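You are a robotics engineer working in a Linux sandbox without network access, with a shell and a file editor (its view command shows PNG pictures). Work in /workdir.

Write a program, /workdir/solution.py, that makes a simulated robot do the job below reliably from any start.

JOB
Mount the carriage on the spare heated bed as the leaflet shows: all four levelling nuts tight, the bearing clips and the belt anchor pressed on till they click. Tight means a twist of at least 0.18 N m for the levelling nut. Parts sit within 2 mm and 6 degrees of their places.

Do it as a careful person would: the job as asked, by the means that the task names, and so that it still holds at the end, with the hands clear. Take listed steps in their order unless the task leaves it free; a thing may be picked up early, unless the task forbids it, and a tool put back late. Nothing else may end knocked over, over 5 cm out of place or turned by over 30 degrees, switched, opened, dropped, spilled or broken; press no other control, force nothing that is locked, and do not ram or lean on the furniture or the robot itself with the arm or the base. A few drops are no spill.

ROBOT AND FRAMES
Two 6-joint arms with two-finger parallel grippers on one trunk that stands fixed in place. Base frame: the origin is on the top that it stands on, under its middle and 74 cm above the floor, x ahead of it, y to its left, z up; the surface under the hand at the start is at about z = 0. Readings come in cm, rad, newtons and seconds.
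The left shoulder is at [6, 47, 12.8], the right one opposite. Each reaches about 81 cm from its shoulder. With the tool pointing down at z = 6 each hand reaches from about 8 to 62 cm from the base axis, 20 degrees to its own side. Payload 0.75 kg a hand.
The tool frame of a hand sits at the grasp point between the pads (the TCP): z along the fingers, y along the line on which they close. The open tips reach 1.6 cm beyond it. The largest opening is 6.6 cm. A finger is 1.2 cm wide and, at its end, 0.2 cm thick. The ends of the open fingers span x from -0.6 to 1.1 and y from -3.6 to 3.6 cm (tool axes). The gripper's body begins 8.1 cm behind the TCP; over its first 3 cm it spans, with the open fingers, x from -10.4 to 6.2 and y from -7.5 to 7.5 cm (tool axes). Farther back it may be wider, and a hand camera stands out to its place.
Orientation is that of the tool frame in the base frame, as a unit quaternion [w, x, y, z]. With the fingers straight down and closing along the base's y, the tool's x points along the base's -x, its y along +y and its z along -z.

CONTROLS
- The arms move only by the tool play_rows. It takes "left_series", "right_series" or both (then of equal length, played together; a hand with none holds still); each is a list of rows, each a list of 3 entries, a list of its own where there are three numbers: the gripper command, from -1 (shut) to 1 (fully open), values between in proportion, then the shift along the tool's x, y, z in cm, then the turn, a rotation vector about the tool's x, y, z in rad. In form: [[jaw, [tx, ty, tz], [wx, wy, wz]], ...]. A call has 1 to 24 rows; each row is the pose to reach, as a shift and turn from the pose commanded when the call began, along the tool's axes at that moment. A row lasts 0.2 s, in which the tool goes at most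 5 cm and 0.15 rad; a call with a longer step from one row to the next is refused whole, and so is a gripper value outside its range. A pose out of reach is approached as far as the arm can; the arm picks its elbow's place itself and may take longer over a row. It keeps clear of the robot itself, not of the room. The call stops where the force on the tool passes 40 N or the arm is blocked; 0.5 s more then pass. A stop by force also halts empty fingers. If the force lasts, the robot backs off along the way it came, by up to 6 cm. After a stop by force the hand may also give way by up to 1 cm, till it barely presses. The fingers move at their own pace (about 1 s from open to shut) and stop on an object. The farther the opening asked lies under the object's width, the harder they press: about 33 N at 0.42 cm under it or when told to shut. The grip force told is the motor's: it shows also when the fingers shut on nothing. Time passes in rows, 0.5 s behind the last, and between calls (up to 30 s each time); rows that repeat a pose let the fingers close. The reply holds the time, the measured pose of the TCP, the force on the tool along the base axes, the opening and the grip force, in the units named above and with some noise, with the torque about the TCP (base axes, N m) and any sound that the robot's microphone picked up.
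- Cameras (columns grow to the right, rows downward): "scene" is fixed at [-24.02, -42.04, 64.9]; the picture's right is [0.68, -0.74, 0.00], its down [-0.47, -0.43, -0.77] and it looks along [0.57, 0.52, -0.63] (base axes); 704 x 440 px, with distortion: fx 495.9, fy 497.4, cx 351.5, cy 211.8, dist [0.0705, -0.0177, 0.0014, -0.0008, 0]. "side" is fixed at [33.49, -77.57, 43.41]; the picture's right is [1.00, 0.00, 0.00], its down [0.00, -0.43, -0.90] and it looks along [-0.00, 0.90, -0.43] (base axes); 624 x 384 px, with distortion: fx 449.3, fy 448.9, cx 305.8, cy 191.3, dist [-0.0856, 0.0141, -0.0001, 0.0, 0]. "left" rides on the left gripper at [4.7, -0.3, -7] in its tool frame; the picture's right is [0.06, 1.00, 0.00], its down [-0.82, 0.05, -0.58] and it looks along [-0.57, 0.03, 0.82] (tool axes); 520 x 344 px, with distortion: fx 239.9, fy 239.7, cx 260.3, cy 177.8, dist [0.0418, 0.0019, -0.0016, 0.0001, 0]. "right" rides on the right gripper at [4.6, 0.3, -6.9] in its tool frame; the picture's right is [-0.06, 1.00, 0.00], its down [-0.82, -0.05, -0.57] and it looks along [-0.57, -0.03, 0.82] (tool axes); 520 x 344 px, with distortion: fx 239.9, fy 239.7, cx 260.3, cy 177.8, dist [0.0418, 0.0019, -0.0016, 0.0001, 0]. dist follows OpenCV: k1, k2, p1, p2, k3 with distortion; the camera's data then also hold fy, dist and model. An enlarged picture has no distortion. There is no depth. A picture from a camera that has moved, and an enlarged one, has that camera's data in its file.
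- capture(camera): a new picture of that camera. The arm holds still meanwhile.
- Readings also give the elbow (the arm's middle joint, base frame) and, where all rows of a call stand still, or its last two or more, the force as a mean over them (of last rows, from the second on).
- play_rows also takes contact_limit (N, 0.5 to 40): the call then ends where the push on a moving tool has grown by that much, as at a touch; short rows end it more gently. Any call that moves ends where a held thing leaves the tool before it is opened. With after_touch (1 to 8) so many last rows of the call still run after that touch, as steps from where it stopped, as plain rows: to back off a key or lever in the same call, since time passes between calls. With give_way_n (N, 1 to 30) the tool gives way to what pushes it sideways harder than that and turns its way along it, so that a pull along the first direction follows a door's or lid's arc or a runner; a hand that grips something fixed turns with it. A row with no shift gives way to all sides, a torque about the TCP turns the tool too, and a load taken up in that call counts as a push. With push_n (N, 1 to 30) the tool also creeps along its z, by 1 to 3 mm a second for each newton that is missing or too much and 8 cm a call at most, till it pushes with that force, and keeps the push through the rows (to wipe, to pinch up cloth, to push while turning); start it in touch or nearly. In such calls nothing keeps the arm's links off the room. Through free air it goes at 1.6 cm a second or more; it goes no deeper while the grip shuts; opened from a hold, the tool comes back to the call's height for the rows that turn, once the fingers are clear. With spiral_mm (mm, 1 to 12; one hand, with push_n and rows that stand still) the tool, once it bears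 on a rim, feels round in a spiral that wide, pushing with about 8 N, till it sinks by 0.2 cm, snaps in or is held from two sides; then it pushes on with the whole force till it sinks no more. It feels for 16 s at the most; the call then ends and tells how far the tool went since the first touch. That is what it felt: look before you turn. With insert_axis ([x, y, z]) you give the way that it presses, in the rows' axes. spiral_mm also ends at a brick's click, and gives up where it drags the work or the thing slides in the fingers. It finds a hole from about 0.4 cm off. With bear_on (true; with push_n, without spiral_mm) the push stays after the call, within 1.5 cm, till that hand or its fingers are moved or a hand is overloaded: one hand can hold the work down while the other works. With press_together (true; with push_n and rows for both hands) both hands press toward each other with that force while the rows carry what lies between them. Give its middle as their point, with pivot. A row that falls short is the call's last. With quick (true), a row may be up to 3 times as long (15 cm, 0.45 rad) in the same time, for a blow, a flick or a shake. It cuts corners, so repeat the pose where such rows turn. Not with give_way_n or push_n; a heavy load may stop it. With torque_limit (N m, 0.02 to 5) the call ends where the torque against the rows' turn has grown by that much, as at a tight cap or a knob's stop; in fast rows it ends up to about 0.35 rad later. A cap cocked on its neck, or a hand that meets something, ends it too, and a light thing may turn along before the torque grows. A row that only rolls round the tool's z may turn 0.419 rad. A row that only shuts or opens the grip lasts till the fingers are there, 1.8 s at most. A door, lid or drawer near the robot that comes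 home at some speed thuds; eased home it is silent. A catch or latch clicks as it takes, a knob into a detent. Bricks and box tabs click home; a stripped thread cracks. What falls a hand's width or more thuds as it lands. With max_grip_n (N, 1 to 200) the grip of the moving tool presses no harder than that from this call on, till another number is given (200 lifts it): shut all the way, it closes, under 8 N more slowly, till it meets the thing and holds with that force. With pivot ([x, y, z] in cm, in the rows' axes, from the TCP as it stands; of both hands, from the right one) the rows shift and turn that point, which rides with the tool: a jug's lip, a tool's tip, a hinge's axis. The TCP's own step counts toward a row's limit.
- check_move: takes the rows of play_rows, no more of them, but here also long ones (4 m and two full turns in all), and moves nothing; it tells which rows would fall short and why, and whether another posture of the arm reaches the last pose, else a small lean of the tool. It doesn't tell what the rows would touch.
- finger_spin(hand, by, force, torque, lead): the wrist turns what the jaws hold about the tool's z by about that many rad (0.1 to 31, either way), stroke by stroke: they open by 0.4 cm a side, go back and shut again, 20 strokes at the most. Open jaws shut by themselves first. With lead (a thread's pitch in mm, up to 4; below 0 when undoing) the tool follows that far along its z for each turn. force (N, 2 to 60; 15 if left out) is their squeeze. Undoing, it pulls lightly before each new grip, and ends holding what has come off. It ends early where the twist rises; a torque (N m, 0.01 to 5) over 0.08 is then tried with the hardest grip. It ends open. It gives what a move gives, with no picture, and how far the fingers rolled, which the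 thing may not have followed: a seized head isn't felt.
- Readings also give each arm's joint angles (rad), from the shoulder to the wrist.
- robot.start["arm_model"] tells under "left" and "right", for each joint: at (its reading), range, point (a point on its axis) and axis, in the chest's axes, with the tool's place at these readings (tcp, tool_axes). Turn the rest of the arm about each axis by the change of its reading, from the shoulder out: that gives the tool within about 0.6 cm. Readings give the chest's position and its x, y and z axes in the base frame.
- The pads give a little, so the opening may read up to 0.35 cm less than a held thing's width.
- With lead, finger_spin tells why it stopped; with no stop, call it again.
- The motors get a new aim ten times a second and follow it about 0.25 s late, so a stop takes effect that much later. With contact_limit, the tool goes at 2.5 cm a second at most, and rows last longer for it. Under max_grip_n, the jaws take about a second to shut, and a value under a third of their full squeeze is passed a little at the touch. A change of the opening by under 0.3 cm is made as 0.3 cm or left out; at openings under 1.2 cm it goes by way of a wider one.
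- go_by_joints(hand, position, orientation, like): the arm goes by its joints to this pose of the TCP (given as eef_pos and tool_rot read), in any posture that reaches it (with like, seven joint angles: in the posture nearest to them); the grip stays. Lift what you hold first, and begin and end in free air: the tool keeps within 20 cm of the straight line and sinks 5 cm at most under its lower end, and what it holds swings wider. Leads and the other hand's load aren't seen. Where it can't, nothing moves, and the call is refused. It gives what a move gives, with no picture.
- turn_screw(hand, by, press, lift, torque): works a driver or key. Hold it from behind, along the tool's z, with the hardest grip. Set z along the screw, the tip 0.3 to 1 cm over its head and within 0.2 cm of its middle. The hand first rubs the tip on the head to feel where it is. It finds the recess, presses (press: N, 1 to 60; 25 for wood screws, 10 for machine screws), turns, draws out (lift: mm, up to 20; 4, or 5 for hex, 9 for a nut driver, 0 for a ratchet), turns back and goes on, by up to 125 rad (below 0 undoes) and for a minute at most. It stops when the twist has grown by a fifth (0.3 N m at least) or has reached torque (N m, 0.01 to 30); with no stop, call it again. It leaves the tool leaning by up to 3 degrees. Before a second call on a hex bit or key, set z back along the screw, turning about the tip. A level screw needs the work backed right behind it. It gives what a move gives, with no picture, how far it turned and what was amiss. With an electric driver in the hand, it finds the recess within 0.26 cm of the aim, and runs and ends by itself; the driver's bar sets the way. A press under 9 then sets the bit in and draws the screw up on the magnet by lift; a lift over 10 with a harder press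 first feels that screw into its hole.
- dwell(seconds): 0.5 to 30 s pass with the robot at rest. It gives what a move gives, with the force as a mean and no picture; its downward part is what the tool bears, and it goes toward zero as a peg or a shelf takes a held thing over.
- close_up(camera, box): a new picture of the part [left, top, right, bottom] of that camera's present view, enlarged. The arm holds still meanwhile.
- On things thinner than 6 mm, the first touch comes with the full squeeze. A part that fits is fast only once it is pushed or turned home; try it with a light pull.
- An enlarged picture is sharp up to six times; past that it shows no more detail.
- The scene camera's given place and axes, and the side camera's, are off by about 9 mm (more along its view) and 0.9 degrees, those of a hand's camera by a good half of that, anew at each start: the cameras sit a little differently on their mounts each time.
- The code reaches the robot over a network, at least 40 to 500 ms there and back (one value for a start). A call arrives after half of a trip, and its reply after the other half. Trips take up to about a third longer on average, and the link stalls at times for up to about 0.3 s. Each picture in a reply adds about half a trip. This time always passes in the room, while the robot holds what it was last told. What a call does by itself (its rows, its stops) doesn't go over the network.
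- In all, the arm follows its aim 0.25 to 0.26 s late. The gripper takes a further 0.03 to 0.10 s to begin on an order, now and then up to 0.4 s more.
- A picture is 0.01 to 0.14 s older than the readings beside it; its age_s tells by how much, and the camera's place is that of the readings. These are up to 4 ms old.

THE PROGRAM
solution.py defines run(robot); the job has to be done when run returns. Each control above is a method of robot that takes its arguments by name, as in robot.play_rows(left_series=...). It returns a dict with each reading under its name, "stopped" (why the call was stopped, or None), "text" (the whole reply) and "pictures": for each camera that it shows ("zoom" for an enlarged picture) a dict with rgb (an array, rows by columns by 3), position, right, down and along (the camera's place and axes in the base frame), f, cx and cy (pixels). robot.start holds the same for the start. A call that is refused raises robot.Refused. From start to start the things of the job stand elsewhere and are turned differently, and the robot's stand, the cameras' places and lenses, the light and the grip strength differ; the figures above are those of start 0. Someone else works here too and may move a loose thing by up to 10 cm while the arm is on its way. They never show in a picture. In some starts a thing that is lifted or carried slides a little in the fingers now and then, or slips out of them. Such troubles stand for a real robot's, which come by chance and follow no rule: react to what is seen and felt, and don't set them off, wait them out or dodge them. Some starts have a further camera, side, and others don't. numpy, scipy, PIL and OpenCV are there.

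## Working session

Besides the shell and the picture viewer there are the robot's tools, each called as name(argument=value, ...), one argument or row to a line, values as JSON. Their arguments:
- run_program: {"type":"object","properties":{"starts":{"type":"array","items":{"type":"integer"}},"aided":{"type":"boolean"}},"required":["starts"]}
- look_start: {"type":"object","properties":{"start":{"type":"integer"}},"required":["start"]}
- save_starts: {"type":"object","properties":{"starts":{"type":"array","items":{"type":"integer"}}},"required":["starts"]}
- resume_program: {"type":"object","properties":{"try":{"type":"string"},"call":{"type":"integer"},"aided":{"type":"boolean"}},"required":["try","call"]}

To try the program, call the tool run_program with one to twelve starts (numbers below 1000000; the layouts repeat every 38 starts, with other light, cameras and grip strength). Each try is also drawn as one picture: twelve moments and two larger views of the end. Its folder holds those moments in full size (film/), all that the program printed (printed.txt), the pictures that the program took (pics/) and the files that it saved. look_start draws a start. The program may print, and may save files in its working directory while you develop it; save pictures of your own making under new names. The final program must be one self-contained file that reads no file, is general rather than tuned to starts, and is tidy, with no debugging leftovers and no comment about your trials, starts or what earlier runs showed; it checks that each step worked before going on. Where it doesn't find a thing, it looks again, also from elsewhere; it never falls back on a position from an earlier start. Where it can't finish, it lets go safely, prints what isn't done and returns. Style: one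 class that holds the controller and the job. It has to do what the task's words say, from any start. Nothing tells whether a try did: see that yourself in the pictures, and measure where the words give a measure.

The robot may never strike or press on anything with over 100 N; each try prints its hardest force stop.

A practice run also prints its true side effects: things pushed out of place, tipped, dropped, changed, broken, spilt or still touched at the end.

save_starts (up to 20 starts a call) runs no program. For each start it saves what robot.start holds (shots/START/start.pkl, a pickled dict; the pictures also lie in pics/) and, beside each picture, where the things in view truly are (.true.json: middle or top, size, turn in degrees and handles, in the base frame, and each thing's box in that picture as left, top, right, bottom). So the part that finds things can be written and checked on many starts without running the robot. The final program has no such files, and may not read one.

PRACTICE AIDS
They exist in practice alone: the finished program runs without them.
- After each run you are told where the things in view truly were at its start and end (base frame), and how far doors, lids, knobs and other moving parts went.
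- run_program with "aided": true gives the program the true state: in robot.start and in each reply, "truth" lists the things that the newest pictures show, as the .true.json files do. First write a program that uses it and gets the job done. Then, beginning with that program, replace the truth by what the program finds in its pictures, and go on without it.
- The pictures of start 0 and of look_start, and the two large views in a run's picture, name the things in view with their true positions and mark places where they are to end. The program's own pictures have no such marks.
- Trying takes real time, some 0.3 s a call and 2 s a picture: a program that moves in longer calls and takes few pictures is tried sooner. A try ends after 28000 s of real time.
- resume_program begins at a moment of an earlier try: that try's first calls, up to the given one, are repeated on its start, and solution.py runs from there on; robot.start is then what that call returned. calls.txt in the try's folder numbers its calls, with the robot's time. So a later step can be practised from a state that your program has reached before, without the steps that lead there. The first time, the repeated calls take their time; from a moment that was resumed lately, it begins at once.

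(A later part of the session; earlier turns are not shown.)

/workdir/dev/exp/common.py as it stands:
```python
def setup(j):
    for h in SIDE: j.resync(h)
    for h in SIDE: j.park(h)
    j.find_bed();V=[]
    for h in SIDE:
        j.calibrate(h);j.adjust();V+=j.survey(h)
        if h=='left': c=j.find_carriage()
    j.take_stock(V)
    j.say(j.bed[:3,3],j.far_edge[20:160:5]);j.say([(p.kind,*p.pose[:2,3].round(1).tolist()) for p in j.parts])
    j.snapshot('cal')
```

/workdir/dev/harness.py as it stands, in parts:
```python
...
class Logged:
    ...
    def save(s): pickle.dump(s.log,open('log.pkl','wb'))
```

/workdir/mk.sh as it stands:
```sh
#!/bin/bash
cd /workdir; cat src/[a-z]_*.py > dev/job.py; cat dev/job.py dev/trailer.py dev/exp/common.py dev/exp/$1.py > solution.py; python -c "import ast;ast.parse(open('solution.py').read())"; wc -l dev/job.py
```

```bash
cd /workdir; for s in 269 270 271 273 274 275; do echo == $s; grep -E 'DROP|GOT|GAVE|picked|ASTRAY|missed|SEARCH|NO ROOM|force on|SLIP|Error' runs/058_start$s/dev.txt | cut -c1-150 | awk '{print}' | sed -E 's/\[ *-?[0-9.]+ +-?[0-9.]+ +-?[0-9.]+ *\] \[ *-?[0-9.]+ +-?[0-9.]+ +-?[0-9.]+ *\]$//' | head -40; done
```

```text
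== 269
[89 169s] picked anchor [ 45.69 -23.59  -0.03] [0.28 0.   2.54] 1.83 right (0, 0) 
[119 218s] picked anchor [16.09 -0.12 -0.08] [0.24 0.   2.48] 1.83 left (0, 180) 
[124 233s] NOTE play_rows {'stopped': 'stopped in row 12 (left hand): the force on the tool passed its limit at 49 N (the readings are from after the 
[125 233s] DROP anchor [14. 22.  3.]
[152 278s] picked anchor [11.05 21.93  0.09] [0.25 0.   2.71] 2.37 left (0, 270) 
[182 327s] picked anchor [17.92  2.16  0.18] [-0.39  0.    2.21] 2.4 right (38, 270) 
[215 389s] picked anchor [11.49  9.95  0.  ] [-0.18  0.    2.36] 2.4 left (38, 270) 
[246 443s] picked anchor [19.95  6.07 -0.04] [0.21 0.   2.49] 1.83 left (0, 180) 
[247 445s] GOT anchor 116
[274 485s] picked clip [ 29.83 -29.25  -0.09] [0.38 0.   2.26] 2.76 right (0, 270) 
[304 534s] picked clip [13.93  3.64 -0.09] [0.33 0.   2.43] 2.79 left (0, 90) 
[308 544s] NOTE play_rows {'stopped': 'stopped in row 6 (left hand): the force on the tool passed its limit at 67 N (the readings are from after the s
[309 545s] DROP clip [18. 26.  3.]
[333 582s] picked clip [21.14 20.2  -0.02] [0.31 0.   2.32] 2.76 left (0, 90) 
[362 631s] picked clip [20.02  5.95 -0.04] [-0.19  0.    2.29] 2.76 right (38, 270) 
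[388 673s] picked clip [ 11.62 -15.87  -0.11] [-0.12  0.    2.3 ] 2.79 right (38, 270) 
[420 728s] picked clip [15.55 17.95 -0.11] [0.34 0.   2.37] 2.79 left (0, 90) 
[421 729s] GOT clip 108
[468 807s] picked bearing [18.56 12.93 -0.01] [0.3 0.  2.1] 2.28 left (0, 0) 
[473 821s] NOTE play_rows {'stopped': 'stopped in row 6 (left hand): the force on the tool passed its limit at 44 N (the readings are from after the s
[474 822s] DROP bearing [18. 26.  3.]
[492 844s] picked bearing [18.62 27.39 -0.05] [0.48 0.   2.35] 2.28 left (0, 180) 
[493 846s] GOT bearing 14
[528 901s] picked nut [49.7   4.72  0.11] [0.43 0.   1.91] 3.24 left (-10, 0) 
[567 965s] ASTRAY [-2.05 -0.27 -0.16] 0.3757830918209801
[586 999s] picked nut [14.55 10.26  0.08] [0.38 0.   1.99] 3.24 left (0, 0) 
[624 1058s] ASTRAY [-1.91 -0.04 -0.12] 0.4022835307513916
[643 1092s] picked nut [12.47 10.07  0.09] [0.32 0.   1.98] 3.21 left (0, 0) 
[672 1140s] picked nut [15.78  9.99  0.14] [0.31 0.   1.88] 3.21 right (-10, 0) 
[673 1141s] GOT nut 168
== 270
[86 176s] picked anchor [ 51.6  -13.61  -0.05] [0.17 0.   2.85] 2.41 right (0, 90) 
[117 228s] picked anchor [16.11 -0.37  0.02] [0.24 0.   2.49] 2.41 left (0, 270) 
[121 239s] NOTE play_rows {'stopped': 'stopped in row 6 (left hand): the force on the tool passed its limit at 61 N (the readings are from after the s
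[122 240s] DROP anchor [14. 24.  3.]
[140 266s] picked anchor [23.69 21.79 -0.02] [0.21 0.   2.45] 1.84 left (0, 180) 
[141 267s] GOT anchor 15
[170 311s] picked clip [48.66 15.83 -0.09] [0.21 0.   2.36] 2.77 left (0, 270) 
[175 325s] NOTE play_rows {'stopped': 'stopped in row 6 (left hand): the force on the tool passed its limit at 48 N (the readings are from after the s
[176 326s] DROP clip [16. 28.  3.]
[207 386s] picked clip [22.18 20.57 -0.09] [0.35 0.   2.14] 2.74 left (0, 90) 
[265 508s] picked clip [ 13.23 -10.54  -0.02] [0.32 0.   2.11] 2.77 right (0, 270) 
[295 549s] picked clip [17.92 -6.08 -0.08] [0.01 0.   2.26] 2.77 right (38, 270) 
[329 609s] picked clip [17.73 23.69 -0.06] [0.35 0.   2.44] 2.77 left (0, 90) 
[330 611s] GOT clip 141
[393 736s] picked bearing [ 27.48 -14.13  -0.02] [0.33 0.   2.31] 2.3 right (10, 0) 
[396 745s] DROP bearing [30. 28.  3.]
[411 776s] SEARCH bearing
[455 864s] picked bearing [ 21.69 -16.59  -0.04] [0.37 0.   2.37] 2.3 right (10, 0) 
[456 866s] GOT bearing 45
[486 915s] picked nut [17.74 17.27  0.16] [0.03 0.   2.01] 3.28 right (38, 0) 
[517 974s] picked nut [ 17.89 -11.65   0.15] [-0.51  0.    2.58] 3.2 right (38, 270) 
[549 1030s] picked nut [ 13.85 -13.81   0.15] [0.45 0.   1.97] 3.28 right (-10, 0) 
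[550 1032s] GOT nut 82
== 271
[87 188s] picked anchor [ 48.37 -13.02  -0.04] [0.3 0.  2.6] 2.41 right (0, 270) 
[119 243s] picked anchor [16.01 -0.19  0.01] [0.25 0.   2.52] 2.41 left (0, 90) 
[124 259s] DROP anchor [ 30. -20.   3.]
[150 316s] SEARCH anchor
[201 434s] SEARCH anchor
[255 562s] SEARCH anchor
[311 688s] SEARCH anchor
[356 782s] SEARCH anchor
[405 892s] SEARCH anchor
[460 1025s] SEARCH anchor
[494 1104s] GAVE UP anchor Traceback (most recent call last):
    hand=j.fetch(kind,seat);j.say('GOT',kind,j.robot.n-n);j.put_down(hand,{})
    raise RuntimeError(f"no {kind} could be picked up")
RuntimeError: no anchor could be picked up
[510 1133s] picked clip [20.88  1.61 -0.01] [0.13 0.   2.51] 2.78 left (0, 90) 
[515 1147s] DROP clip [ 38. -12.   3.]
[540 1199s] picked clip [34.32 -9.92 -0.05] [0.25 0.   3.21] 2.75 right (0, 270) 
[568 1244s] picked clip [15.77  1.9  -0.04] [-0.34  0.    2.14] 2.75 right (38, 270) 
[599 1297s] picked clip [ 23.84 -15.85  -0.19] [-0.09  0.    2.18] 2.78 right (38, 270) 
[633 1361s] picked clip [16.03 19.72 -0.05] [0.3  0.   2.49] 2.78 left (0, 90) 
[634 1363s] GOT clip 114
[678 1441s] picked bearing [20.7  -4.8   0.02] [0.28 0.   2.22] 2.29 left (0, 180) 
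[683 1457s] NOTE play_rows {'stopped': 'stopped in row 6 (left hand): the force on the tool passed its limit at 40 N (the readings are from after the 
[684 1458s] DROP bearing [ 34. -20.   3.]
[705 1498s] picked bearing [ 49.03 -19.36  -0.1 ] [0.28 0.   1.92] 2.29 right (0, 0) 
[735 1552s] picked bearing [15.95  5.8   0.01] [0.3 0.  2.3] 2.29 left (0, 180) 
[736 1554s] GOT bearing 47
[774 1626s] picked nut [41.66 -3.06  0.08] [0.11 0.   1.92] 3.22 right (38, 0) 
[810 1696s] picked nut [ 12.01 -22.7    0.01] [0.65 0.   2.1 ] 3.25 right (-20, 0) 
[811 1698s] GOT nut 63
== 273
[92 177s] picked anchor [ 28.02 -24.67  -0.05] [0.35 0.   2.66] 1.81 right (0, 0) 
[124 226s] picked anchor [20.13  3.97 -0.05] [0.17 0.   2.49] 1.82 left (0, 180) 
[129 239s] NOTE play_rows {'stopped': 'stopped in row 7 (left hand): the force on the tool passed its limit at 46 N (the readings are from after the s
[130 240s] DROP anchor [18. 20.  3.]
[156 282s] picked anchor [19.5  22.27  0.08] [0.21 0.   2.71] 2.38 left (0, 90) 
[188 338s] picked anchor [20.    4.02  0.12] [-0.35  0.    2.36] 2.4 left (38, 270) 
[219 389s] picked anchor [ 20.13 -13.99  -0.13] [-0.28  0.    2.21] 2.41 right (38, 270) 
[254 454s] picked anchor [11.99 -4.18 -0.05] [0.26 0.   2.55] 1.82 left (0, 0) 
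[255 456s] GOT anchor 119
[285 499s] picked clip [ 40.17 -30.76  -0.09] [0.38 0.   2.23] 2.75 right (0, 270) 
[318 549s] picked clip [19.91 -4.33 -0.11] [0.25 0.   2.39] 2.78 left (0, 90) 
[321 558s] DROP clip [14. 20.  3.]
[344 597s] picked clip [19.94  0.01 -0.04] [0.24 0.   2.51] 2.75 right (0, 90) 
[374 648s] picked clip [17.68 -5.99 -0.12] [-0.08  0.    2.38] 2.74 right (38, 270) 
[406 696s] picked clip [19.81 -9.92 -0.16] [0.12 0.   2.23] 2.78 right (38, 270) 
[438 754s] picked clip [20.03 -5.95 -0.11] [0.32 0.   2.51] 2.78 left (0, 270) 
[439 756s] GOT clip 113
[468 791s] picked bearing [15.62 -0.31 -0.1 ] [0.31 0.   2.34] 2.28 left (0, 180) 
[473 806s] DROP bearing [ 28. -18.   3.]
[493 840s] picked bearing [ 27.38 -19.62  -0.01] [0.56 0.   2.37] 2.28 right (-10, 0) 
[494 842s] GOT bearing 17
[524 888s] picked nut [47.99 15.91  0.12] [-0.14  0.    2.03] 3.19 left (38, 0) 
[556 941s] picked nut [ 19.84 -13.83   0.09] [-0.71  0.    2.51] 3.19 right (38, 270) 
[585 988s] picked nut [ 19.58 -13.57   0.08] [0.34 0.   2.08] 3.28 right (-10, 0) 
[586 990s] GOT nut 79
== 274
[88 173s] picked anchor [ 19.12 -13.46  -0.05] [0.3  0.   2.71] 1.82 right (0, 0) 
[118 221s] picked anchor [16.02 -0.25 -0.1 ] [0.21 0.   2.51] 1.82 left (0, 180) 
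[124 238s] DROP anchor [ 28. -24.   3.]
[153 295s] picked anchor [ 30.81 -22.22   0.08] [0.28 0.   2.33] 2.41 right (0, 90) 
[184 349s] picked anchor [16.07  1.99 -0.04] [-0.22  0.    2.27] 2.41 right (38, 270) 
[217 409s] picked anchor [16.12  1.9  -0.08] [0.32 0.   2.42] 1.82 left (0, 0) 
[218 411s] GOT anchor 86
[249 459s] picked clip [ 17.45 -17.82  -0.1 ] [0.37 0.   2.35] 2.77 right (0, 90) 
[281 512s] picked clip [14.1   3.81 -0.06] [0.3 0.  2.5] 2.77 left (0, 270) 
[284 520s] DROP clip [ 30. -24.   3.]
[289 528s] SEARCH clip
[331 609s] picked clip [14.25  3.78 -0.04] [0.23 0.   2.46] 2.77 left (0, 270) 
[332 611s] GOT clip 43
[358 645s] picked bearing [13.29 21.    0.01] [0.38 0.   2.31] 2.3 left (0, 180) 
[363 657s] DROP bearing [46.  2.  3.]
[368 666s] SEARCH bearing
[415 761s] picked bearing [19.37 -6.68 -0.01] [0.43 0.   2.25] 2.3 left (0, 180) 
[416 763s] GOT bearing 48
[425 776s] NO ROOM [14.  4.  0.]
[459 828s] picked nut [49.87 -3.47  0.14] [0.06 0.   1.91] 3.19 right (38, 0) 
[492 884s] picked nut [ 21.83 -17.83   0.08] [-0.47  0.    2.66] 3.19 right (38, 270) 
[525 943s] picked nut [13.95 18.07  0.11] [0.31 0.   1.93] 3.29 left (0, 0) 
[526 945s] GOT nut 87
== 275
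[87 169s] picked anchor [ 19.02 -18.4   -0.02] [0.3  0.   2.67] 1.83 right (0, 0) 
[118 218s] picked anchor [17.97  5.85 -0.01] [0.22 0.   2.52] 1.83 left (0, 180) 
[122 228s] NOTE play_rows {'stopped': 'stopped in row 7 (left hand): the force on the tool passed its limit at 41 N (the readings are from after the s
[123 229s] DROP anchor [18. 22.  3.]
[145 263s] SEARCH anchor
[201 364s] picked anchor [20.41 17.45  0.06] [0.03 0.   2.96] 1.83 left (10, 180) 
[228 409s] picked anchor [12.1  -4.04  0.  ] [-0.39  0.    2.3 ] 1.83 right (38, 0) 
[258 464s] picked anchor [11.93 -6.21 -0.01] [0.43 0.   2.72] 2.4 left (0, 90) 
[259 465s] GOT anchor 131
[283 502s] picked clip [ 44.57 -18.3   -0.05] [0.28 0.   2.53] 2.77 right (0, 270) 
[315 556s] picked clip [11.85  5.53 -0.05] [0.35 0.   2.43] 2.77 left (0, 270) 
[322 578s] NOTE play_rows {'stopped': 'stopped in row 9 (left hand): the force on the tool passed its limit at 46 N (the readings are from after the s
[323 578s] DROP clip [20. 28.  3.]
[348 616s] picked clip [11.79 27.42 -0.09] [0.06 0.   2.15] 2.77 left (20, 270) 
[377 665s] picked clip [14.11 10.18 -0.09] [-0.    0.    2.14] 2.77 right (38, 270) 
[409 723s] picked clip [15.61 15.79 -0.06] [0.35 0.   2.47] 2.77 left (0, 90) 
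[410 725s] GOT clip 81
[456 808s] picked bearing [19.09 -5.21 -0.01] [0.36 0.   2.34] 2.29 left (0, 180) 
[464 836s] DROP bearing [14. 26.  3.]
[503 916s] SEARCH bearing
[547 1008s] picked bearing [19.19 -5.25  0.  ] [0.38 0.   2.31] 2.29 left (0, 180) 
[548 1010s] GOT bearing 76
[574 1052s] picked nut [ 53.09 -13.39   0.12] [0.01 0.   1.86] 3.28 right (38, 0) 
[599 1094s] picked nut [19.92 -9.36  0.21] [-0.61  0.    2.76] 3.19 right (38, 270) 
[627 1142s] picked nut [ 18.01 -11.87   0.09] [0.34 0.   2.04] 3.28 right (-10, 0) 
[628 1144s] GOT nut 69
```

```bash
cd /workdir && ls runs/058_start271/film | head -20; python - <<'EOF'
from PIL import Image
im=Image.open('/workdir/runs/058_start271/film.png');print(im.size)
w,h=im.size
im.crop((0,h-int(h*0.42),w,h)).save('/workdir/v/a.png')
EOF
```

```text
00_0s.png
01_58s.png
02_104s.png
03_173s.png
04_274s.png
05_426s.png
06_592s.png
07_817s.png
08_1009s.png
09_1246s.png
10_1457s.png
11_1727s.png
(1280, 1000)
```

View /workdir/v/a.png

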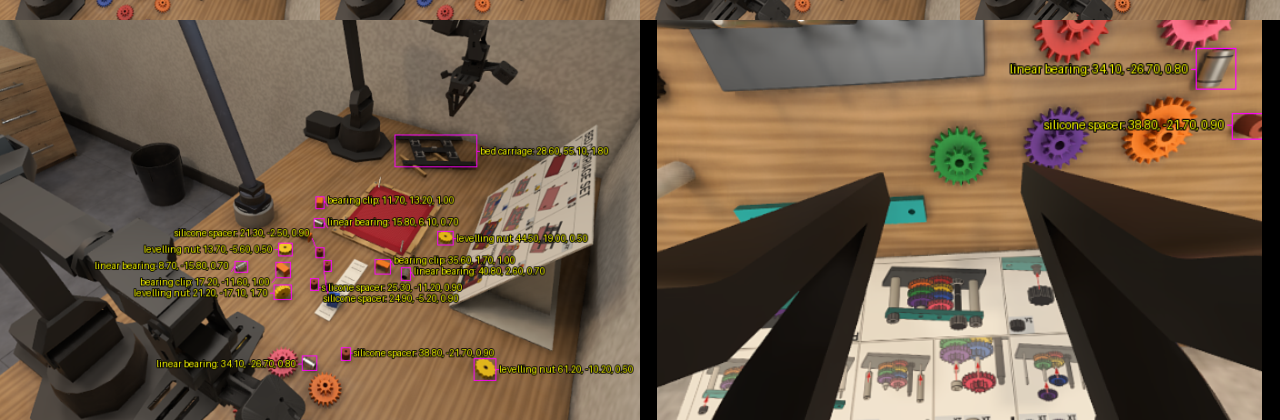

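```bash
cd /workdir && cat src/a_geometry.py && sed -n 330,470p src/d_control.py
```

```text
"""Mounts the carriage set on the spare heated bed, in the order of the leaflet.

Lengths are in cm, angles in rad, and poses are 4 x 4 matrices. Both arms first calibrate
themselves on the bed. Every part is then found, gripped and guided home by fitting its
outline in the pictures of the hand cameras.
"""
import re
from itertools import product
from types import SimpleNamespace as Record

import cv2
import numpy as np
from scipy.optimize import least_squares
from scipy.spatial.transform import Rotation

# ---------------------------------------------------------------------------------- poses

X, Y, Z = 0, 1, 2
DEG = np.pi / 180
CORNERS = [(-1, -1), (1, 1), (-1, 1), (1, -1)]


def pose(rotation=np.eye(3), place=(0, 0, 0)):
    out = np.eye(4)
    out[:3, :3], out[:3, 3] = rotation, place
    return out


def shift(x=0, y=0, z=0):
    return pose(place=(x, y, z))


def turn(axis, angle):
    """Turn about a coordinate axis; an array of angles gives an array of poses."""
    out = np.zeros(np.shape(angle) + (4, 4))
    i, j = (axis + 1) % 3, (axis + 2) % 3
    out[..., 3, 3] = out[..., axis, axis] = 1
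    out[..., i, i] = out[..., j, j] = np.cos(angle)
    out[..., j, i], out[..., i, j] = np.sin(angle), -np.sin(angle)
    return out


def twist(vector):
    """Pose from a shift and a rotation vector."""
    return pose(Rotation.from_rotvec(vector[3:]).as_matrix(), vector[:3])


def untwist(frame):
    return np.concatenate([frame[..., :3, 3], Rotation.from_matrix(frame[..., :3, :3]).as_rotvec()], -1)


def inv(frame):
    return np.linalg.inv(frame)


def apply(frame, points):
    return np.asarray(points) @ frame[:3, :3].T + frame[:3, 3]


def length(vectors):
    return np.linalg.norm(vectors, axis=-1)


def unit(vectors):
    return vectors / np.maximum(length(vectors), 1e-9)[..., None]


def beside(points, half):
    """Level distance of points from a rectangle round the origin; below zero inside it."""
    over = np.abs(points[..., :2]) - half
    return length(np.maximum(over, 0)) + np.minimum(over.max(-1), 0)


def heading(frame):
    return np.arctan2(frame[1, 0], frame[0, 0])


def tilt(frame):
    """Angle between the z axis of a pose and that of its parent."""
    return np.arccos(np.clip(frame[2, 2], -1, 1))


def jacobian(function, at, step=1e-5):
    value = function(at)
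    return np.array([(function(at + step * way) - value) / step for way in np.eye(len(at))]).T


# ----------------------------------------------------------------------------------- arms

SIDE = {"left": 1, "right": -1}
DOWN = turn(Y, np.pi)
LINKS = [(Z, (0, 0, 0)), (Y, (0, 0, 0)), (Y, (5.95, 0, 30)), (Z, (0, 0, 20)), (Y, (0, 0, 10)), (Z, (0, 0, 19.975))]
JOINT_RANGE = np.array([[-1.0, -1.7, 0.40, -1.6, 0.3, -2.95], [2.2, 1.15, 3.0, 1.6, 2.1, 2.95]])
LINK_MASSES = [(1, 0.8, (2, 0, 21)), (2, 0.8, (0, 0, 10)), (3, 0.4, (0, 0, 5)), (5, 0.8, (0, 0, -10.5))]
CAMERA_MOUNT = {
    hand: pose(Rotation.from_matrix([[0.06 * s, -0.817, -0.574], [0.998, 0.049 * s, 0.034 * s],
                                     [0, -0.575, 0.818]]).as_matrix(), (4.7, -0.27 * s, -6.9))
    for hand, s in SIDE.items()}
SHOULDER = np.eye(6)[1]
TIP = np.array([0.35, 0, 1.6])
FULL_OPENING = 6.6


def shoulder(hand):
    return np.array([6, 47 * SIDE[hand], 12.8])


def link_frames(hand, joints):
    """Poses of the six links, the last being the tool's, at one or many sets of joint angles."""
    frame, frames = shift(*shoulder(hand)), []
    for k, (axis, offset) in enumerate(LINKS):
        frame = frame @ shift(*offset) @ turn(axis, joints[..., k] * (1 if axis == Y else -SIDE[hand]))
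        frames.append(frame)
    return frames


def forward(hand, joints):
    return link_frames(hand, joints)[-1]


def inverse(hand, tool):
    """Joint angles that give a tool pose with the elbow up, or None beyond the arm's length."""
    side = SIDE[hand]
    wrist = apply(tool, (0, 0, -19.975)) - shoulder(hand)
    upper, lower, crank = np.hypot(5.95, 30), 30, np.arctan2(5.95, 30)
    cosine = (wrist @ wrist - upper ** 2 - lower ** 2) / (2 * upper * lower)
    if abs(cosine) >= 1:
        return None
    bend, swing = np.arccos(cosine), np.arctan2(wrist[1], wrist[0])
    lean = np.arctan2(length(wrist[:2]), wrist[2]) - np.arctan2(lower * np.sin(bend), upper + lower * cosine)
    rest = inv(turn(Z, swing) @ turn(Y, lean + bend)) @ tool
    roll, pitch, spin = Rotation.from_matrix(rest[:3, :3]).as_euler("ZYZ")
    return np.array([-side * swing, lean - crank, bend + crank, -side * roll, pitch, -side * spin])


def arm_is_clear(hand, joints):
    """Whether the wrist stays off the arm's foot and the trunk, and the left elbow off the wall beside it."""
    swing, upper_arm, forearm = joints[0], 30 * np.sin(joints[1]), 30 * np.sin(joints[1] + joints[2])
    return (10 < upper_arm + forearm < (np.inf if swing < 1.63 else 36)
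            and (hand == "right" or -upper_arm * np.sin(swing) < 6))


def joint_torques(hand, joints, loads):
    """Torques (N m) on the joints from forces (N), each given with its link and its point there."""
    frames, torques = link_frames(hand, joints), np.zeros(6)
    for link, force, point in loads:
        for k in range(link + 1):
            axis = frames[k][:3, LINKS[k][0]] * (1 if LINKS[k][0] == Y else -SIDE[hand])
            torques[k] += axis @ np.cross(apply(frames[link], point) - frames[k][:3, 3], force) / 100
    return torques


def joint_slack(hand, joints, payload):
    """How far each joint lies from its command while it is driven up, and while it is driven down."""
    weights = [(link, (0, 0, -9.81 * mass), point) for link, mass, point in LINK_MASSES + [(5, payload, TIP)]]
    load = joint_torques(hand, joints, weights)
    rising = np.array([-3.2, -2, -3, -2.5, -4.3, -4.3]) + np.array([0, 0.8, 0, 15, 0, 0]) * load
    falling = np.array([3.2, 15, 14, 2.5, 4.3, 4.3]) + np.array([0, 3, 0, 15, 0, 0]) * load
    return rising / 1000, falling / 1000


def hand_points(opening):
    """Points on the fingers, where they meet as they shut, and round the gripper's body, in tool axes."""
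    half = opening / 2
    points = []
    for z in (1.6, 0.6, -0.6, -2, -3.5):
        grow = (1.6 - z) / 4.6
        xs = np.linspace(-0.2 - 1.6 * grow, 0.9 + 0.9 * grow, 3)
        inner, outer = half + 0.4 * grow, half + 0.2 + 1.9 * grow
        points += product(xs, (-outer, -inner, 0, inner, outer), [z])
    points += product((-3, 0, 3), (-7.5, -5, -2.5, 0, 2.5, 5, 7.5), (-8, -11, -14))
    points += product((-10.4, -7, 6.2), (-3, 0, 3), (-8, -11, -14))
    points += product([6.2], (-2, 2), [-6.5])
    return np.array(points)
                return joints
        return self.joints(hand)

    def park(self, hand):
        self.travel(hand, shift(34, 47 * SIDE[hand], 20) @ DOWN)

    # ---- pictures

    def look(self, hand, at=None, zoom=1):
        """A picture from a hand, with the camera's calibrated pose; enlarged round a point if one is given."""
        camera = self.tool(hand) @ self.mount(hand)
        if zoom == 1:
            picture = self.call("capture", camera=hand)["pictures"][hand]
        else:
            whole = make_view(self.pictures[hand])
            whole.pose, size = camera, np.array(whole.free.shape[::-1])
            corner = np.clip(project(whole, np.eye(4), at) - size / zoom / 2, 0, size - size / zoom)
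            area = np.r_[corner, corner + size / zoom].astype(int).tolist()
            picture = self.call("close_up", camera=hand, box=area)["pictures"]["zoom"]
        view = make_view(picture, self.arms[hand].wood)
        view.pose, view.tool, view.joints = camera, self.tool(hand), self.joints(hand)
        hulls = [(hull + (0, self.width(hand) / 2, 0)) * (1, side, 1) for hull in FINGER_HULLS for side in (-1, 1)]
        view.free = 1 - silhouette(view, view.tool, hulls, 3)
        return view

    def viewpoint(self, hand, point, distance, spin=0.0, lean=0.0, way=0.0):
        """A clear tool pose that points at a place from a distance, leaning as little as it must, or None."""
        swing = np.arctan2(*(point - shoulder(hand))[1::-1])
        for out, extra in product(sorted(np.arange(-25, 56, 5) * DEG, key=abs), (0, 0.5, -0.5, 1.2, -1.2)):
            tool = (shift(*point) @ turn(Z, swing) @ turn(Y, -out) @ turn(Z, way) @ turn(Y, -lean)
                    @ turn(Z, spin - swing + extra - way) @ DOWN @ shift(z=-distance))
            if self.solve(hand, tool) is not None and self.clearance(tool, FULL_OPENING) > 1:
                return tool
        return None

    def look_at(self, hand, place, distance, spin=0.0, short=0):
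        """Goes and takes a picture of a place, pointing so far short of it. Gives None if the hand can't get there."""
        tool = self.viewpoint(hand, apply(shift(*place[:2]) @ turn(Z, spin), (-short, 0, 0)), distance, spin)
        if tool is None:
            return None
        self.travel(hand, tool)
        return self.look(hand)

    # ---- calibration

    def see_fingers(self, hand):
        """Measures where the camera sits on the hand from the outline of the open fingers."""
        view = self.look(hand)
        view.free[:] = 1
        fit = track(view, lambda frame: finger_marks(self.width(hand), (inv(frame) @ view.pose)[:3, 3]),
                    view.tool, [1] * 3 + [0.008] * 3, (28, 20, 12, 6, 3, 2))
        if fit.score > 0.7:
            arm = self.arms[hand]
            arm.fingers = Record(seen=inv(view.pose) @ fit.pose, weights=self.whitening(fit.information, 0.005))
            arm.errors[6:12] = untwist(inv(arm.fingers.seen @ CAMERA_MOUNT[hand]))

    @staticmethod
    def whitening(information, floor, noise=0):
        """Weights that turn the error of a fitted pose into numbers of about one."""
        spread = inv(information / 2 + 1e-6 * np.eye(6)) + np.diag([floor] * 3 + [floor / 30] * 3) ** 2 + noise
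        return np.linalg.cholesky(inv(spread)).T

    def see_bed(self, hand):
        """Adds to a hand's calibration what it sees from where it is: the bed's pose and the table's colour."""
        def apart(joints):
            return untwist(inv(self.tool(hand, joints) @ self.mount(hand) @ seen) @ fit.pose)

        arm, view = self.arms[hand], self.look(hand)
        fit = fit_bed(view, self.bed)
        if fit:
            seen = inv(view.pose) @ fit.pose
            wobble = 7e-4 * jacobian(apart, view.joints)
            weights = self.whitening(fit.information, 0.01, wobble @ wobble.T)
            arm.sightings.append((view.joints, seen, weights))
            arm.swatches += list(table_chroma(view, fit.pose))
            arm.wood = np.median(arm.swatches, 0) if len(arm.swatches) > 2000 else WOOD

    def adjust(self):
        """Fits both arms' errors and the bed's place to all that the cameras have measured."""
        def unpack(scaled):
            bed = shift(*scaled[:2] * 3) @ self.bed @ turn(Z, scaled[2] * 0.1)
            return bed, dict(zip(SIDE, scaled[3:].reshape(2, -1) * ARM_SPREAD))

        def misses(scaled):
            bed, errors = unpack(scaled)
            out = [scaled]
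            for hand, arm in self.arms.items():
                mount = self.mount(hand, errors[hand])
                if arm.fingers:
                    out.append(arm.fingers.weights @ untwist(inv(mount @ arm.fingers.seen)))
                if arm.sightings:
                    joints, seen, weights = map(np.array, zip(*arm.sightings))
                    apart = untwist(inv(self.tool(hand, joints, errors[hand]) @ mount @ seen) @ bed)
                    out.append(np.einsum("nij,nj->ni", weights, apart).ravel())
            return np.concatenate(out)

        start = np.concatenate([np.zeros(3)] + [arm.errors / ARM_SPREAD for arm in self.arms.values()])
        start = least_squares(misses, start, max_nfev=6).x
        self.bed, errors = unpack(least_squares(misses, start, loss="soft_l1", f_scale=2, max_nfev=30).x)
        for hand, arm in self.arms.items():
            arm.errors = errors[hand]

    def find_bed(self):
        """Finds the bed with the left hand: where the first pictures show red, or else here and there on the table."""
        places = [guess[:2, 3] for picture in self.pictures.values() for guess in red_places(make_view(picture))[:1]]
        places = [place for place in places if length(place - shoulder("left")[:2]) < 65]
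        for place, spin in product(places + list(product((32, 22, 42), (10, 25, -5))), (0, -0.8)):
            for _ in range(2):
                view = self.look_at("left", place, 23, spin, 7)
                reds = red_places(view) if view else []
                fits = [fit for fit in (fit_bed(view, guess) for guess in reds) if fit and tilt(fit.pose) < 0.2]
                if fits:
                    bed = max(fits, key=lambda fit: fit.count).pose
                    self.bed = shift(*bed[:2, 3], BED_HEIGHT) @ turn(Z, heading(bed) % np.pi)
                    self.far_edge[:] = self.bed[0, 3] + 18
                    return
                if not reds:
                    break
                place = reds[0][:2, 3]
        raise RuntimeError("the bed was not found")

    def calibrate(self, hand):
        arm = self.arms[hand]
        for k, spin in enumerate([0, 0.9, 1.7, 2.5, -2.5, -1.7, -0.9, 0.2, 1.3, 2.1, -2.1, -1.3, -0.4, 0.5]):
            if len(arm.sightings) >= 8 and arm.fingers:
                return
            distance, spin = (13, 19)[k % 2], spin + np.arctan2(*(self.bed[:3, 3] - shoulder(hand))[1::-1])
            tool = self.viewpoint(hand, self.bed[:3, 3], distance, spin)
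            aim = self.bed[:3, 3] + (0 if tool is None else 4 * tool[:3, 0] * (1, 1, 0))
            tool = self.viewpoint(hand, aim, distance, spin, 0.2, 2.4 * k)
            if tool is None:
                continue
            self.travel(hand, tool)
            if not arm.fingers:
                self.see_fingers(hand)
            self.see_bed(hand)
            if len(arm.sightings) == 2:
                self.adjust()
        if len(arm.sightings) < 5:
            raise RuntimeError(f"the {hand} arm could not be calibrated on the bed")
```

```bash
cd /workdir && sed -n 1,307p src/c_vision.py
```

```text
# --------------------------------------------------------------------------------- vision

FINGER_EDGE = np.array([(1.8, 2.08, -3), (0.85, 0.12, 1.6), (0.85, 0, 1.6), (-0.16, 0, 1.6), (-1.8, 0.45, -3)])
FINGER_HULLS = [np.r_[FINGER_EDGE, [(-3, 0.8, -6.5), (2.4, 3.3, -6), (-2, 4, -6)]],
                np.array(list(product((-2, 2.3), (0.7, 5), (-3.3, -6))))]
GRID = np.arange(-90.0, 91)
OVEREXPOSED = 248


def level_grid(axis):
    """Points on the table whose x and y both run through some values."""
    return np.stack(np.broadcast_arrays(axis[:, None], axis, 0), -1)


def make_view(picture, wood=WOOD):
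    axes = np.array([picture["right"], picture["down"], picture["along"]], float).T
    image = picture["rgb"].astype(np.float32)
    lens = picture.get("dist")
    return Record(image=image, wood=wood, free=np.ones(image.shape[:2], np.uint8),
                  focal=np.array([picture["f"], picture.get("fy", picture["f"])]),
                  centre=np.array([picture["cx"], picture["cy"]]),
                  lens=np.zeros(5) if lens is None else np.array(lens, float),
                  pose=pose(Rotation.from_matrix(axes).as_matrix(), picture["position"]))


def project(view, frame, points):
    """Pixels of points that are given in a frame."""
    seen = apply(inv(view.pose) @ frame, points)
    x, y = np.moveaxis(np.clip(seen[..., :2] / np.maximum(seen[..., 2:], 1e-3), -4, 4), -1, 0)
    k1, k2, p1, p2, k3 = view.lens
    r = np.minimum(x * x + y * y, 2)
    gain = 1 + r * (k1 + r * (k2 + r * k3))
    bent = [x * gain + 2 * p1 * x * y + p2 * (r + 2 * x * x), y * gain + p1 * (r + 2 * y * y) + 2 * p2 * x * y]
    return np.stack(bent, -1) * view.focal + view.centre


def to_level(view, pixels, height):
    """Where the rays through some pixels come down to a height; far away if they never do."""
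    flat = (np.array(pixels, float) - view.centre) / view.focal
    flat = cv2.undistortPoints(flat.reshape(-1, 1, 2), np.eye(3), view.lens)[:, 0]
    rays, eye = np.c_[flat, np.ones(len(flat))] @ view.pose[:3, :3].T, view.pose[:3, 3]
    return eye + rays * ((height - eye[2]) / np.minimum(rays[:, 2:], -1e-3))


def shows(view, pixels):
    """Which pixels lie inside the picture and are not behind the hand."""
    rows, columns = view.free.shape
    u, v = np.moveaxis(np.round(pixels).astype(int), -1, 0)
    inside = (u > 2) & (u < columns - 3) & (v > 2) & (v < rows - 3)
    return inside & (view.free[np.clip(v, 0, rows - 1), np.clip(u, 0, columns - 1)] > 0)


def sample(image, pixels):
    pixels = pixels.astype(np.float32)
    return cv2.remap(image, pixels[..., 0], pixels[..., 1], cv2.INTER_LINEAR, borderMode=cv2.BORDER_REPLICATE)


def silhouette(view, frame, hulls, margin=0):
    mask = np.zeros_like(view.free)
    for points in hulls:
        hull = cv2.convexHull(np.round(project(view, frame, points) * 16).astype(np.int32))
        cv2.fillConvexPoly(mask, hull, 1, shift=4)
    return cv2.dilate(mask, np.ones((2 * margin + 1,) * 2))


def log_chroma(colours):
    logs = np.log(colours + 6)
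    return np.stack([logs[..., 0] - logs[..., 1], logs[..., 2] - logs[..., 1]], -1)


def table_chroma(view, bed):
    """Samples of the table's colour from round the bed, where it is neither overexposed nor dark."""
    cells = level_grid(np.arange(-20, 20.1, 0.5))
    pixels = project(view, bed @ shift(z=-BED_HEIGHT), cells)
    colours = sample(view.image, pixels)[shows(view, pixels) & (beside(cells, (12.5, 10)) > 1.5)]
    return log_chroma(colours[(colours[:, 0] > 70) & (colours[:, 0] < OVEREXPOSED)])


def hue_distances(view, colours):
    """How far colours lie from each material of CHROMA."""
    chroma = (log_chroma(colours) - view.wood).astype(np.float32)[..., None, :]
    start, end = np.array(list(CHROMA.values()), np.float32).transpose(1, 0, 2)
    # A part is pale only where it shines; in the shade such a colour is wood that the part lights up.
    shade = np.clip(np.log(np.percentile(view.image[::4, ::4, 0], 75) / (colours[..., 0] + 6)), 0, 1)[..., None]
    burnt = colours[..., None, :2] > OVEREXPOSED
    along = ((chroma - start) * (end - start)).sum(-1) / length(end - start) ** 2
    along = np.clip(along, 0.7 * shade * np.equal(HUES, "clip"),
                    1 + (shade - 0.4 * burnt[..., 0]) * np.equal(HUES, "wood"))
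    miss = chroma - start - along[..., None] * (end - start)
    # An overexposed red or green may truly be brighter than it reads.
    return length(np.where(burnt & (miss * (1, -1) < 0), 0.25 * miss, miss))


def hue_mask(view, name):
    """The pixels that have a material's colour."""
    if not hasattr(view, "hues"):
        distances = hue_distances(view, cv2.GaussianBlur(view.image, (0, 0), 0.8))
        view.hues = np.where(distances.min(2) < 0.3, distances.argmin(2), -1)
    return (view.hues == HUES.index(name)).astype(np.uint8) & view.free


def paper_mask(view):
    """The pixels of wide white things."""
    wood, green = hue_mask(view, "wood") > 0, view.image[..., 1]
    white = hue_mask(view, "bearing") & (green > (1.25 * np.median(green[wood]) if wood.any() else 150))
    size = 2 * int(0.6 * view.focal[0] / view.pose[2, 3]) + 1
    white = cv2.morphologyEx(white, cv2.MORPH_CLOSE, np.ones((3, 3)))
    return cv2.dilate(cv2.morphologyEx(white, cv2.MORPH_OPEN, np.ones((size, size))), np.ones((5, 5)))


def outline(view, frame, body, spacing=5):
    """Marks, some pixels apart, on those edges of a shape that show as a clean step in colour."""
    eye = apply(inv(frame), view.pose[:3, 3])
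    solid, first, second = body.owners.T
    front = body.normals @ eye > body.offsets
    crease = np.abs(body.normals[solid, first, 2] - body.normals[solid, second, 2]) > 0.7
    edges = np.flatnonzero((front[solid, first] != front[solid, second]) | (front[solid, first] & crease))
    starts, ways = body.starts[edges], body.ends[edges] - body.starts[edges]
    counts = np.ceil(length(ways) / length(starts + ways / 2 - eye) * view.focal[0] / spacing).astype(int)
    shares = np.concatenate([(np.arange(n) + 0.5) / n for n in counts])
    starts, ways, solid = (np.repeat(values, counts, 0) for values in (starts, ways, solid[edges]))
    marks = Record(points=starts + shares[:, None] * ways, along=unit(ways), solid=solid)
    marks = subset(marks, shows(view, project(view, frame, marks.points)))
    if not len(marks.points):
        return marks
    marks.out = unit(np.cross(marks.along, marks.points - eye))
    marks.out *= np.where(((marks.points - body.middles[marks.solid]) * marks.out).sum(1) < 0, -1, 1)[:, None]
    step = 2 / view.focal[0] * length(marks.points - eye)[:, None] * marks.out
    hits, shades = zip(*[cast(body, eye, marks.points + k * step) for k in (-1, -0.1, 0.1, 1)])
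    material = body.materials[np.array(hits)]
    colour = np.array(list(COLOURS.values()))[material] * np.array(shades)[..., None]
    marks.inner, marks.outer, marks.contrast = material[1], material[2], unit(colour[1] - colour[2])
    mirror = (marks.inner == MATERIALS.index("bearing")) & (marks.outer != MATERIALS.index("hole"))
    return subset(marks, (hits[1] == marks.solid) & ~mirror & (length(colour[1] - colour[2]) > 45)
                  & (length(colour[0] - colour[1]) < 30) & (length(colour[2] - colour[3]) < 30))


def find_edges(view, frame, marks, reach):
    """Looks across each mark of an outline, up to reach pixels far, for the step that it predicts."""
    pixels = project(view, frame, marks.points)
    tangent = unit(project(view, frame, marks.points + 0.01 * marks.along) - pixels)
    normal = tangent[:, ::-1] * (1, -1)
    normal *= np.sign(((project(view, frame, marks.points + 0.01 * marks.out) - pixels) * normal).sum(1))[:, None]
    steps = np.arange(-reach - 2.5, reach + 2.51, 0.5)
    grid = pixels[:, None] + steps[:, None] * normal[:, None]
    profile = sum(sample(view.image, grid + k * tangent[:, None]) for k in (-1, 0, 1)) / 3
    change = (profile[:, 2:-6] + profile[:, 3:-5] - profile[:, 5:-3] - profile[:, 6:-2]) / 3
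    strength = (change * marks.contrast[:, None]).sum(2)
    weight = np.tile(np.exp(-0.5 * (steps[4:-4] / reach) ** 2), (len(pixels), 1))
    for name in ("spacer", "nut", "clip", "anchor"):
        rim = (marks.inner == MATERIALS.index(name)) & (marks.inner != marks.outer)
        if rim.any():
            distances = hue_distances(view, profile[rim])
            lead = np.delete(distances, HUES.index(name), -1).min(-1) - distances[..., HUES.index(name)]
            member = np.clip(0.5 + lead / 0.3, 0, 1)
            strength[rim] = length(change[rim])
            weight[rim] *= np.clip(2 * (member[:, :-8] - member[:, 8:]), 0, 1)
    # The black plate ends where red begins, be it in the shade; a step from one red to another is a shadow's edge.
    over_bed = (marks.inner == MATERIALS.index("black")) & (marks.outer == MATERIALS.index("bed"))
    red, green = np.moveaxis(profile[over_bed, :-8, :2], -1, 0)
    strength[over_bed] = np.maximum(change[over_bed, :, 1], 0) - change[over_bed, :, 0]
    weight[over_bed] *= np.clip(1.5 - 5 * (red - green) / (red + green + 20), 0, 1)
    before, peak, after = strength[:, :-2], strength[:, 1:-1], strength[:, 2:]
    merit = np.where((peak >= before) & (peak > after), peak * weight[:, 1:-1], 0)
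    best = np.arange(len(pixels)), merit.argmax(1)
    bend = np.minimum(before[best] - 2 * peak[best] + after[best], -1e-6)
    found = pixels + (steps[5:-5][best[1]] + 0.25 * (before[best] - after[best]) / bend)[:, None] * normal
    visible = shows(view, pixels)
    edges = Record(points=marks.points, pixels=found, normal=normal, inner=marks.inner)
    return subset(edges, visible & shows(view, found) & (merit[best] > 3)), visible.sum()


def edge_errors(view, frame, edges):
    return ((project(view, frame, edges.points) - edges.pixels) * edges.normal).sum(1)


def track(view, marks_from, prior, spread, reaches=(6, 3, 2), start=None):
    """Fits a pose to a picture by its outline. The spread tells how sure the prior is, in its own axes."""
    frame, stiffness = prior if start is None else start, np.diag(1 / np.array(spread, float) ** 2)
    for reach in reaches:
        marks = marks_from(frame)
        edges, visible = find_edges(view, frame, marks, reach) if len(marks.points) else (marks, 0)
        if len(edges.points) < 6:
            return Record(pose=prior, score=0, count=0)
        slopes = jacobian(lambda step: edge_errors(view, frame @ twist(step), edges), np.zeros(6))
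        errors, step = edge_errors(view, frame, edges), np.zeros(6)
        for rounds in range(1, 7):
            scale = max(reach / 2 / rounds, 0.6)
            weights = 1 / (1 + ((errors + slopes @ step) / scale) ** 2) ** 2
            information = slopes.T @ (weights[:, None] * slopes)
            pull = slopes.T @ (weights * errors) + stiffness @ untwist(inv(prior) @ frame)
            step = -np.linalg.solve(information + stiffness, pull)
        frame = frame @ twist(step)
    count = (np.abs(edge_errors(view, frame, edges)) < max(1, view.focal[0] / 500)).sum()
    return Record(pose=frame, score=count / visible, count=count, information=information, edges=edges)


def track_shape(view, body, prior, spread, reaches=(6, 3, 2), start=None):
    return track(view, lambda frame: outline(view, frame, body), prior, spread, reaches, start)


def track_part(view, rest, body, prior, spread, reaches):
    """Fits a part. A nut is fitted as a disc first, and then by its teeth, however they stand."""
    def spun(angle):
        return rest.frame @ turn(Z, angle) @ inv(rest.frame)

    fit = track_shape(view, body, prior, spread, reaches)
    if rest.toothed:
        spread = np.maximum(spread, np.r_[0, 0, 0, 0.2 * np.abs(rest.frame[:3, 2])])
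        fits = [track_shape(view, rest.toothed, prior @ spin, spread, (5, 3, 2), fit.pose @ spin)
                for spin in spun(np.arange(4) * TOOTH_ANGLE / 4)]
        fit = max(fits, key=lambda fit: fit.count)
        fit.pose = fit.pose @ spun(-heading(inv(prior @ rest.frame) @ fit.pose @ rest.frame))
    return fit


def find_bearing(view, frame, rest):
    """Searches round a pose for the two dark rings of a lying bearing, or for the dark end of a standing one.

    Gives a guess at the pose in which they show best, with how much darker than their neighbourhood they are.
    """
    pixel = length(frame[:3, 3] - view.pose[:3, 3]) / view.focal[0]
    grey = np.log(cv2.GaussianBlur(view.image.mean(2), (0, 0), 0.035 / pixel) + 10)
    steps, top = np.arange(-1.2, 1.2, 0.06), np.array([0, 0, 2.4 if rest.round else 1.3])
    offsets = np.array(list(product(steps, steps, [0])))
    middles = project(view, frame, offsets + top) - project(view, frame, top)
    best = Record(kind="bearing", rest=rest, pose=frame, share=0)
    for angle in [0] if rest.round else np.arange(-90, 90, 5) * DEG:
        if rest.round:
            lines = [top + radius * turn(Z, np.arange(12) * 30 * DEG)[:, :3, 0] for radius in (0.5, 0.69, 0.69)]
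        else:
            eye = apply(inv(frame @ turn(Z, angle)), view.pose[:3, 3])
            arc = np.arctan2(eye[0], eye[2] - 0.75) + np.linspace(-1, 1, 6)
            lines = [[(0.75 * np.sin(a), y + aside, 0.75 + 0.75 * np.cos(a)) for a in arc for y in (-RING, RING)]
                     for aside in (0, -0.15, 0.15)]
        lines = project(view, frame @ turn(Z, angle), lines)
        dark, left, right = (sample(grey, middles[:, None] + line) for line in lines)
        darker = np.clip(np.minimum(left, right) - dark, -0.1, 0.7).reshape(len(offsets), -1, 2).mean(1).min(1)
        if darker.max() > best.share:
            best.pose, best.share = frame @ shift(*offsets[darker.argmax()]) @ turn(Z, angle), darker.max()
    return best


def finger_marks(opening, eye):
    """The outline of the dark fingertips, as the hand's camera sees it."""
    points, along, away = [], [], []
    for side, (first, last, count, out) in product((-1, 1), ((0, 1, 14, 1), (2, 3, 6, -1), (4, 3, 14, -1))):
        start, end = (FINGER_EDGE[[first, last]] + (0, opening / 2, 0)) * (1, side, 1)
        points += list(np.linspace(start, end, count + 2)[1:-1])
        along += [unit(end - start)] * count
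        away += [(max(out, 0), side * out, max(out, 0))] * count
    points, along = np.array(points), np.array(along)
    out = unit(np.cross(along, points - eye))
    black = np.full(len(points), MATERIALS.index("black"))
    return Record(points=points, along=along, out=out * np.sign((out * away).sum(1))[:, None], inner=black,
                  outer=0 * black, contrast=np.tile(-unit(np.array([1, 0.6, 0.4])), (len(points), 1)))


def bed_rim(view):
    """Pixels on the border of the biggest red patch, save where the picture or a finger cuts it off."""
    mask = cv2.morphologyEx(hue_mask(view, "bed"), cv2.MORPH_OPEN, np.ones((3, 3)))
    count, labels, stats, _ = cv2.connectedComponentsWithStats(mask)
    if count < 2 or stats[1:, cv2.CC_STAT_AREA].max() < 500:
        return None
    patch = (labels == 1 + stats[1:, cv2.CC_STAT_AREA].argmax()).astype(np.uint8)
    cv2.fillConvexPoly(patch, cv2.convexHull(cv2.findNonZero(patch)), 1)
    rim = cv2.findContours(patch, cv2.RETR_EXTERNAL, cv2.CHAIN_APPROX_NONE)[0][0][::2, 0]
    true = cv2.erode(view.free, np.ones((9, 9)), borderValue=0) & cv2.dilate(mask, np.ones((5, 5)))
    rim = rim[true[rim[:, 1], rim[:, 0]] > 0]
    return rim if len(rim) > 40 else None


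def red_places(view):
    """The two poses that the bed may have if it is the biggest red patch of a picture; none without such a patch."""
    rim = bed_rim(view)
    if rim is None:
        return []
    middle, _, angle = cv2.minAreaRect(to_level(view, rim, BED_HEIGHT)[:, :2].astype(np.float32))
    return [shift(*middle, BED_HEIGHT) @ turn(Z, (angle + more) * DEG) for more in (0, 90)]


def fit_bed(view, guess):
    """Fits the bed, first to the border of its red face and then by all its edges. Gives None if it doesn't fit."""
    rim = bed_rim(view)
    if rim is None:
        return None
    points = np.r_[[view.pose[:3, 3]], to_level(view, rim, BED_HEIGHT)]

    def placed(error):
        return view.pose @ twist(error) @ inv(view.pose) @ guess

    def misses(error):
        ends = apply(inv(placed(error)), points)
        hits = ends[0] + (ends[1:] - ends[0]) * ends[0, 2] / (ends[0, 2] - ends[1:, 2:])
        return np.r_[(np.abs(hits[:, :2]) - (11, 8.5)).max(1), error[:3] * 0.3, error[3:] * 3]

    error = np.zeros(6)
    for loss, scale in (("soft_l1", 0.5), ("cauchy", 0.2)):
        error = least_squares(misses, error, loss=loss, f_scale=scale).x
    if np.mean(np.abs(misses(error)[:-6]) < 0.5) < 0.6:
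        return None
    fit = track_shape(view, shape(SOLIDS["bed"] + SOLIDS["nest"]), placed(error), [1] * 3 + [0.1] * 3, (5, 3, 2, 2))
    return fit if fit.score > 0.7 and fit.count > 120 else None
```

```bash
cd /workdir && ./mk.sh full
```

```text
2050 dev/job.py
```

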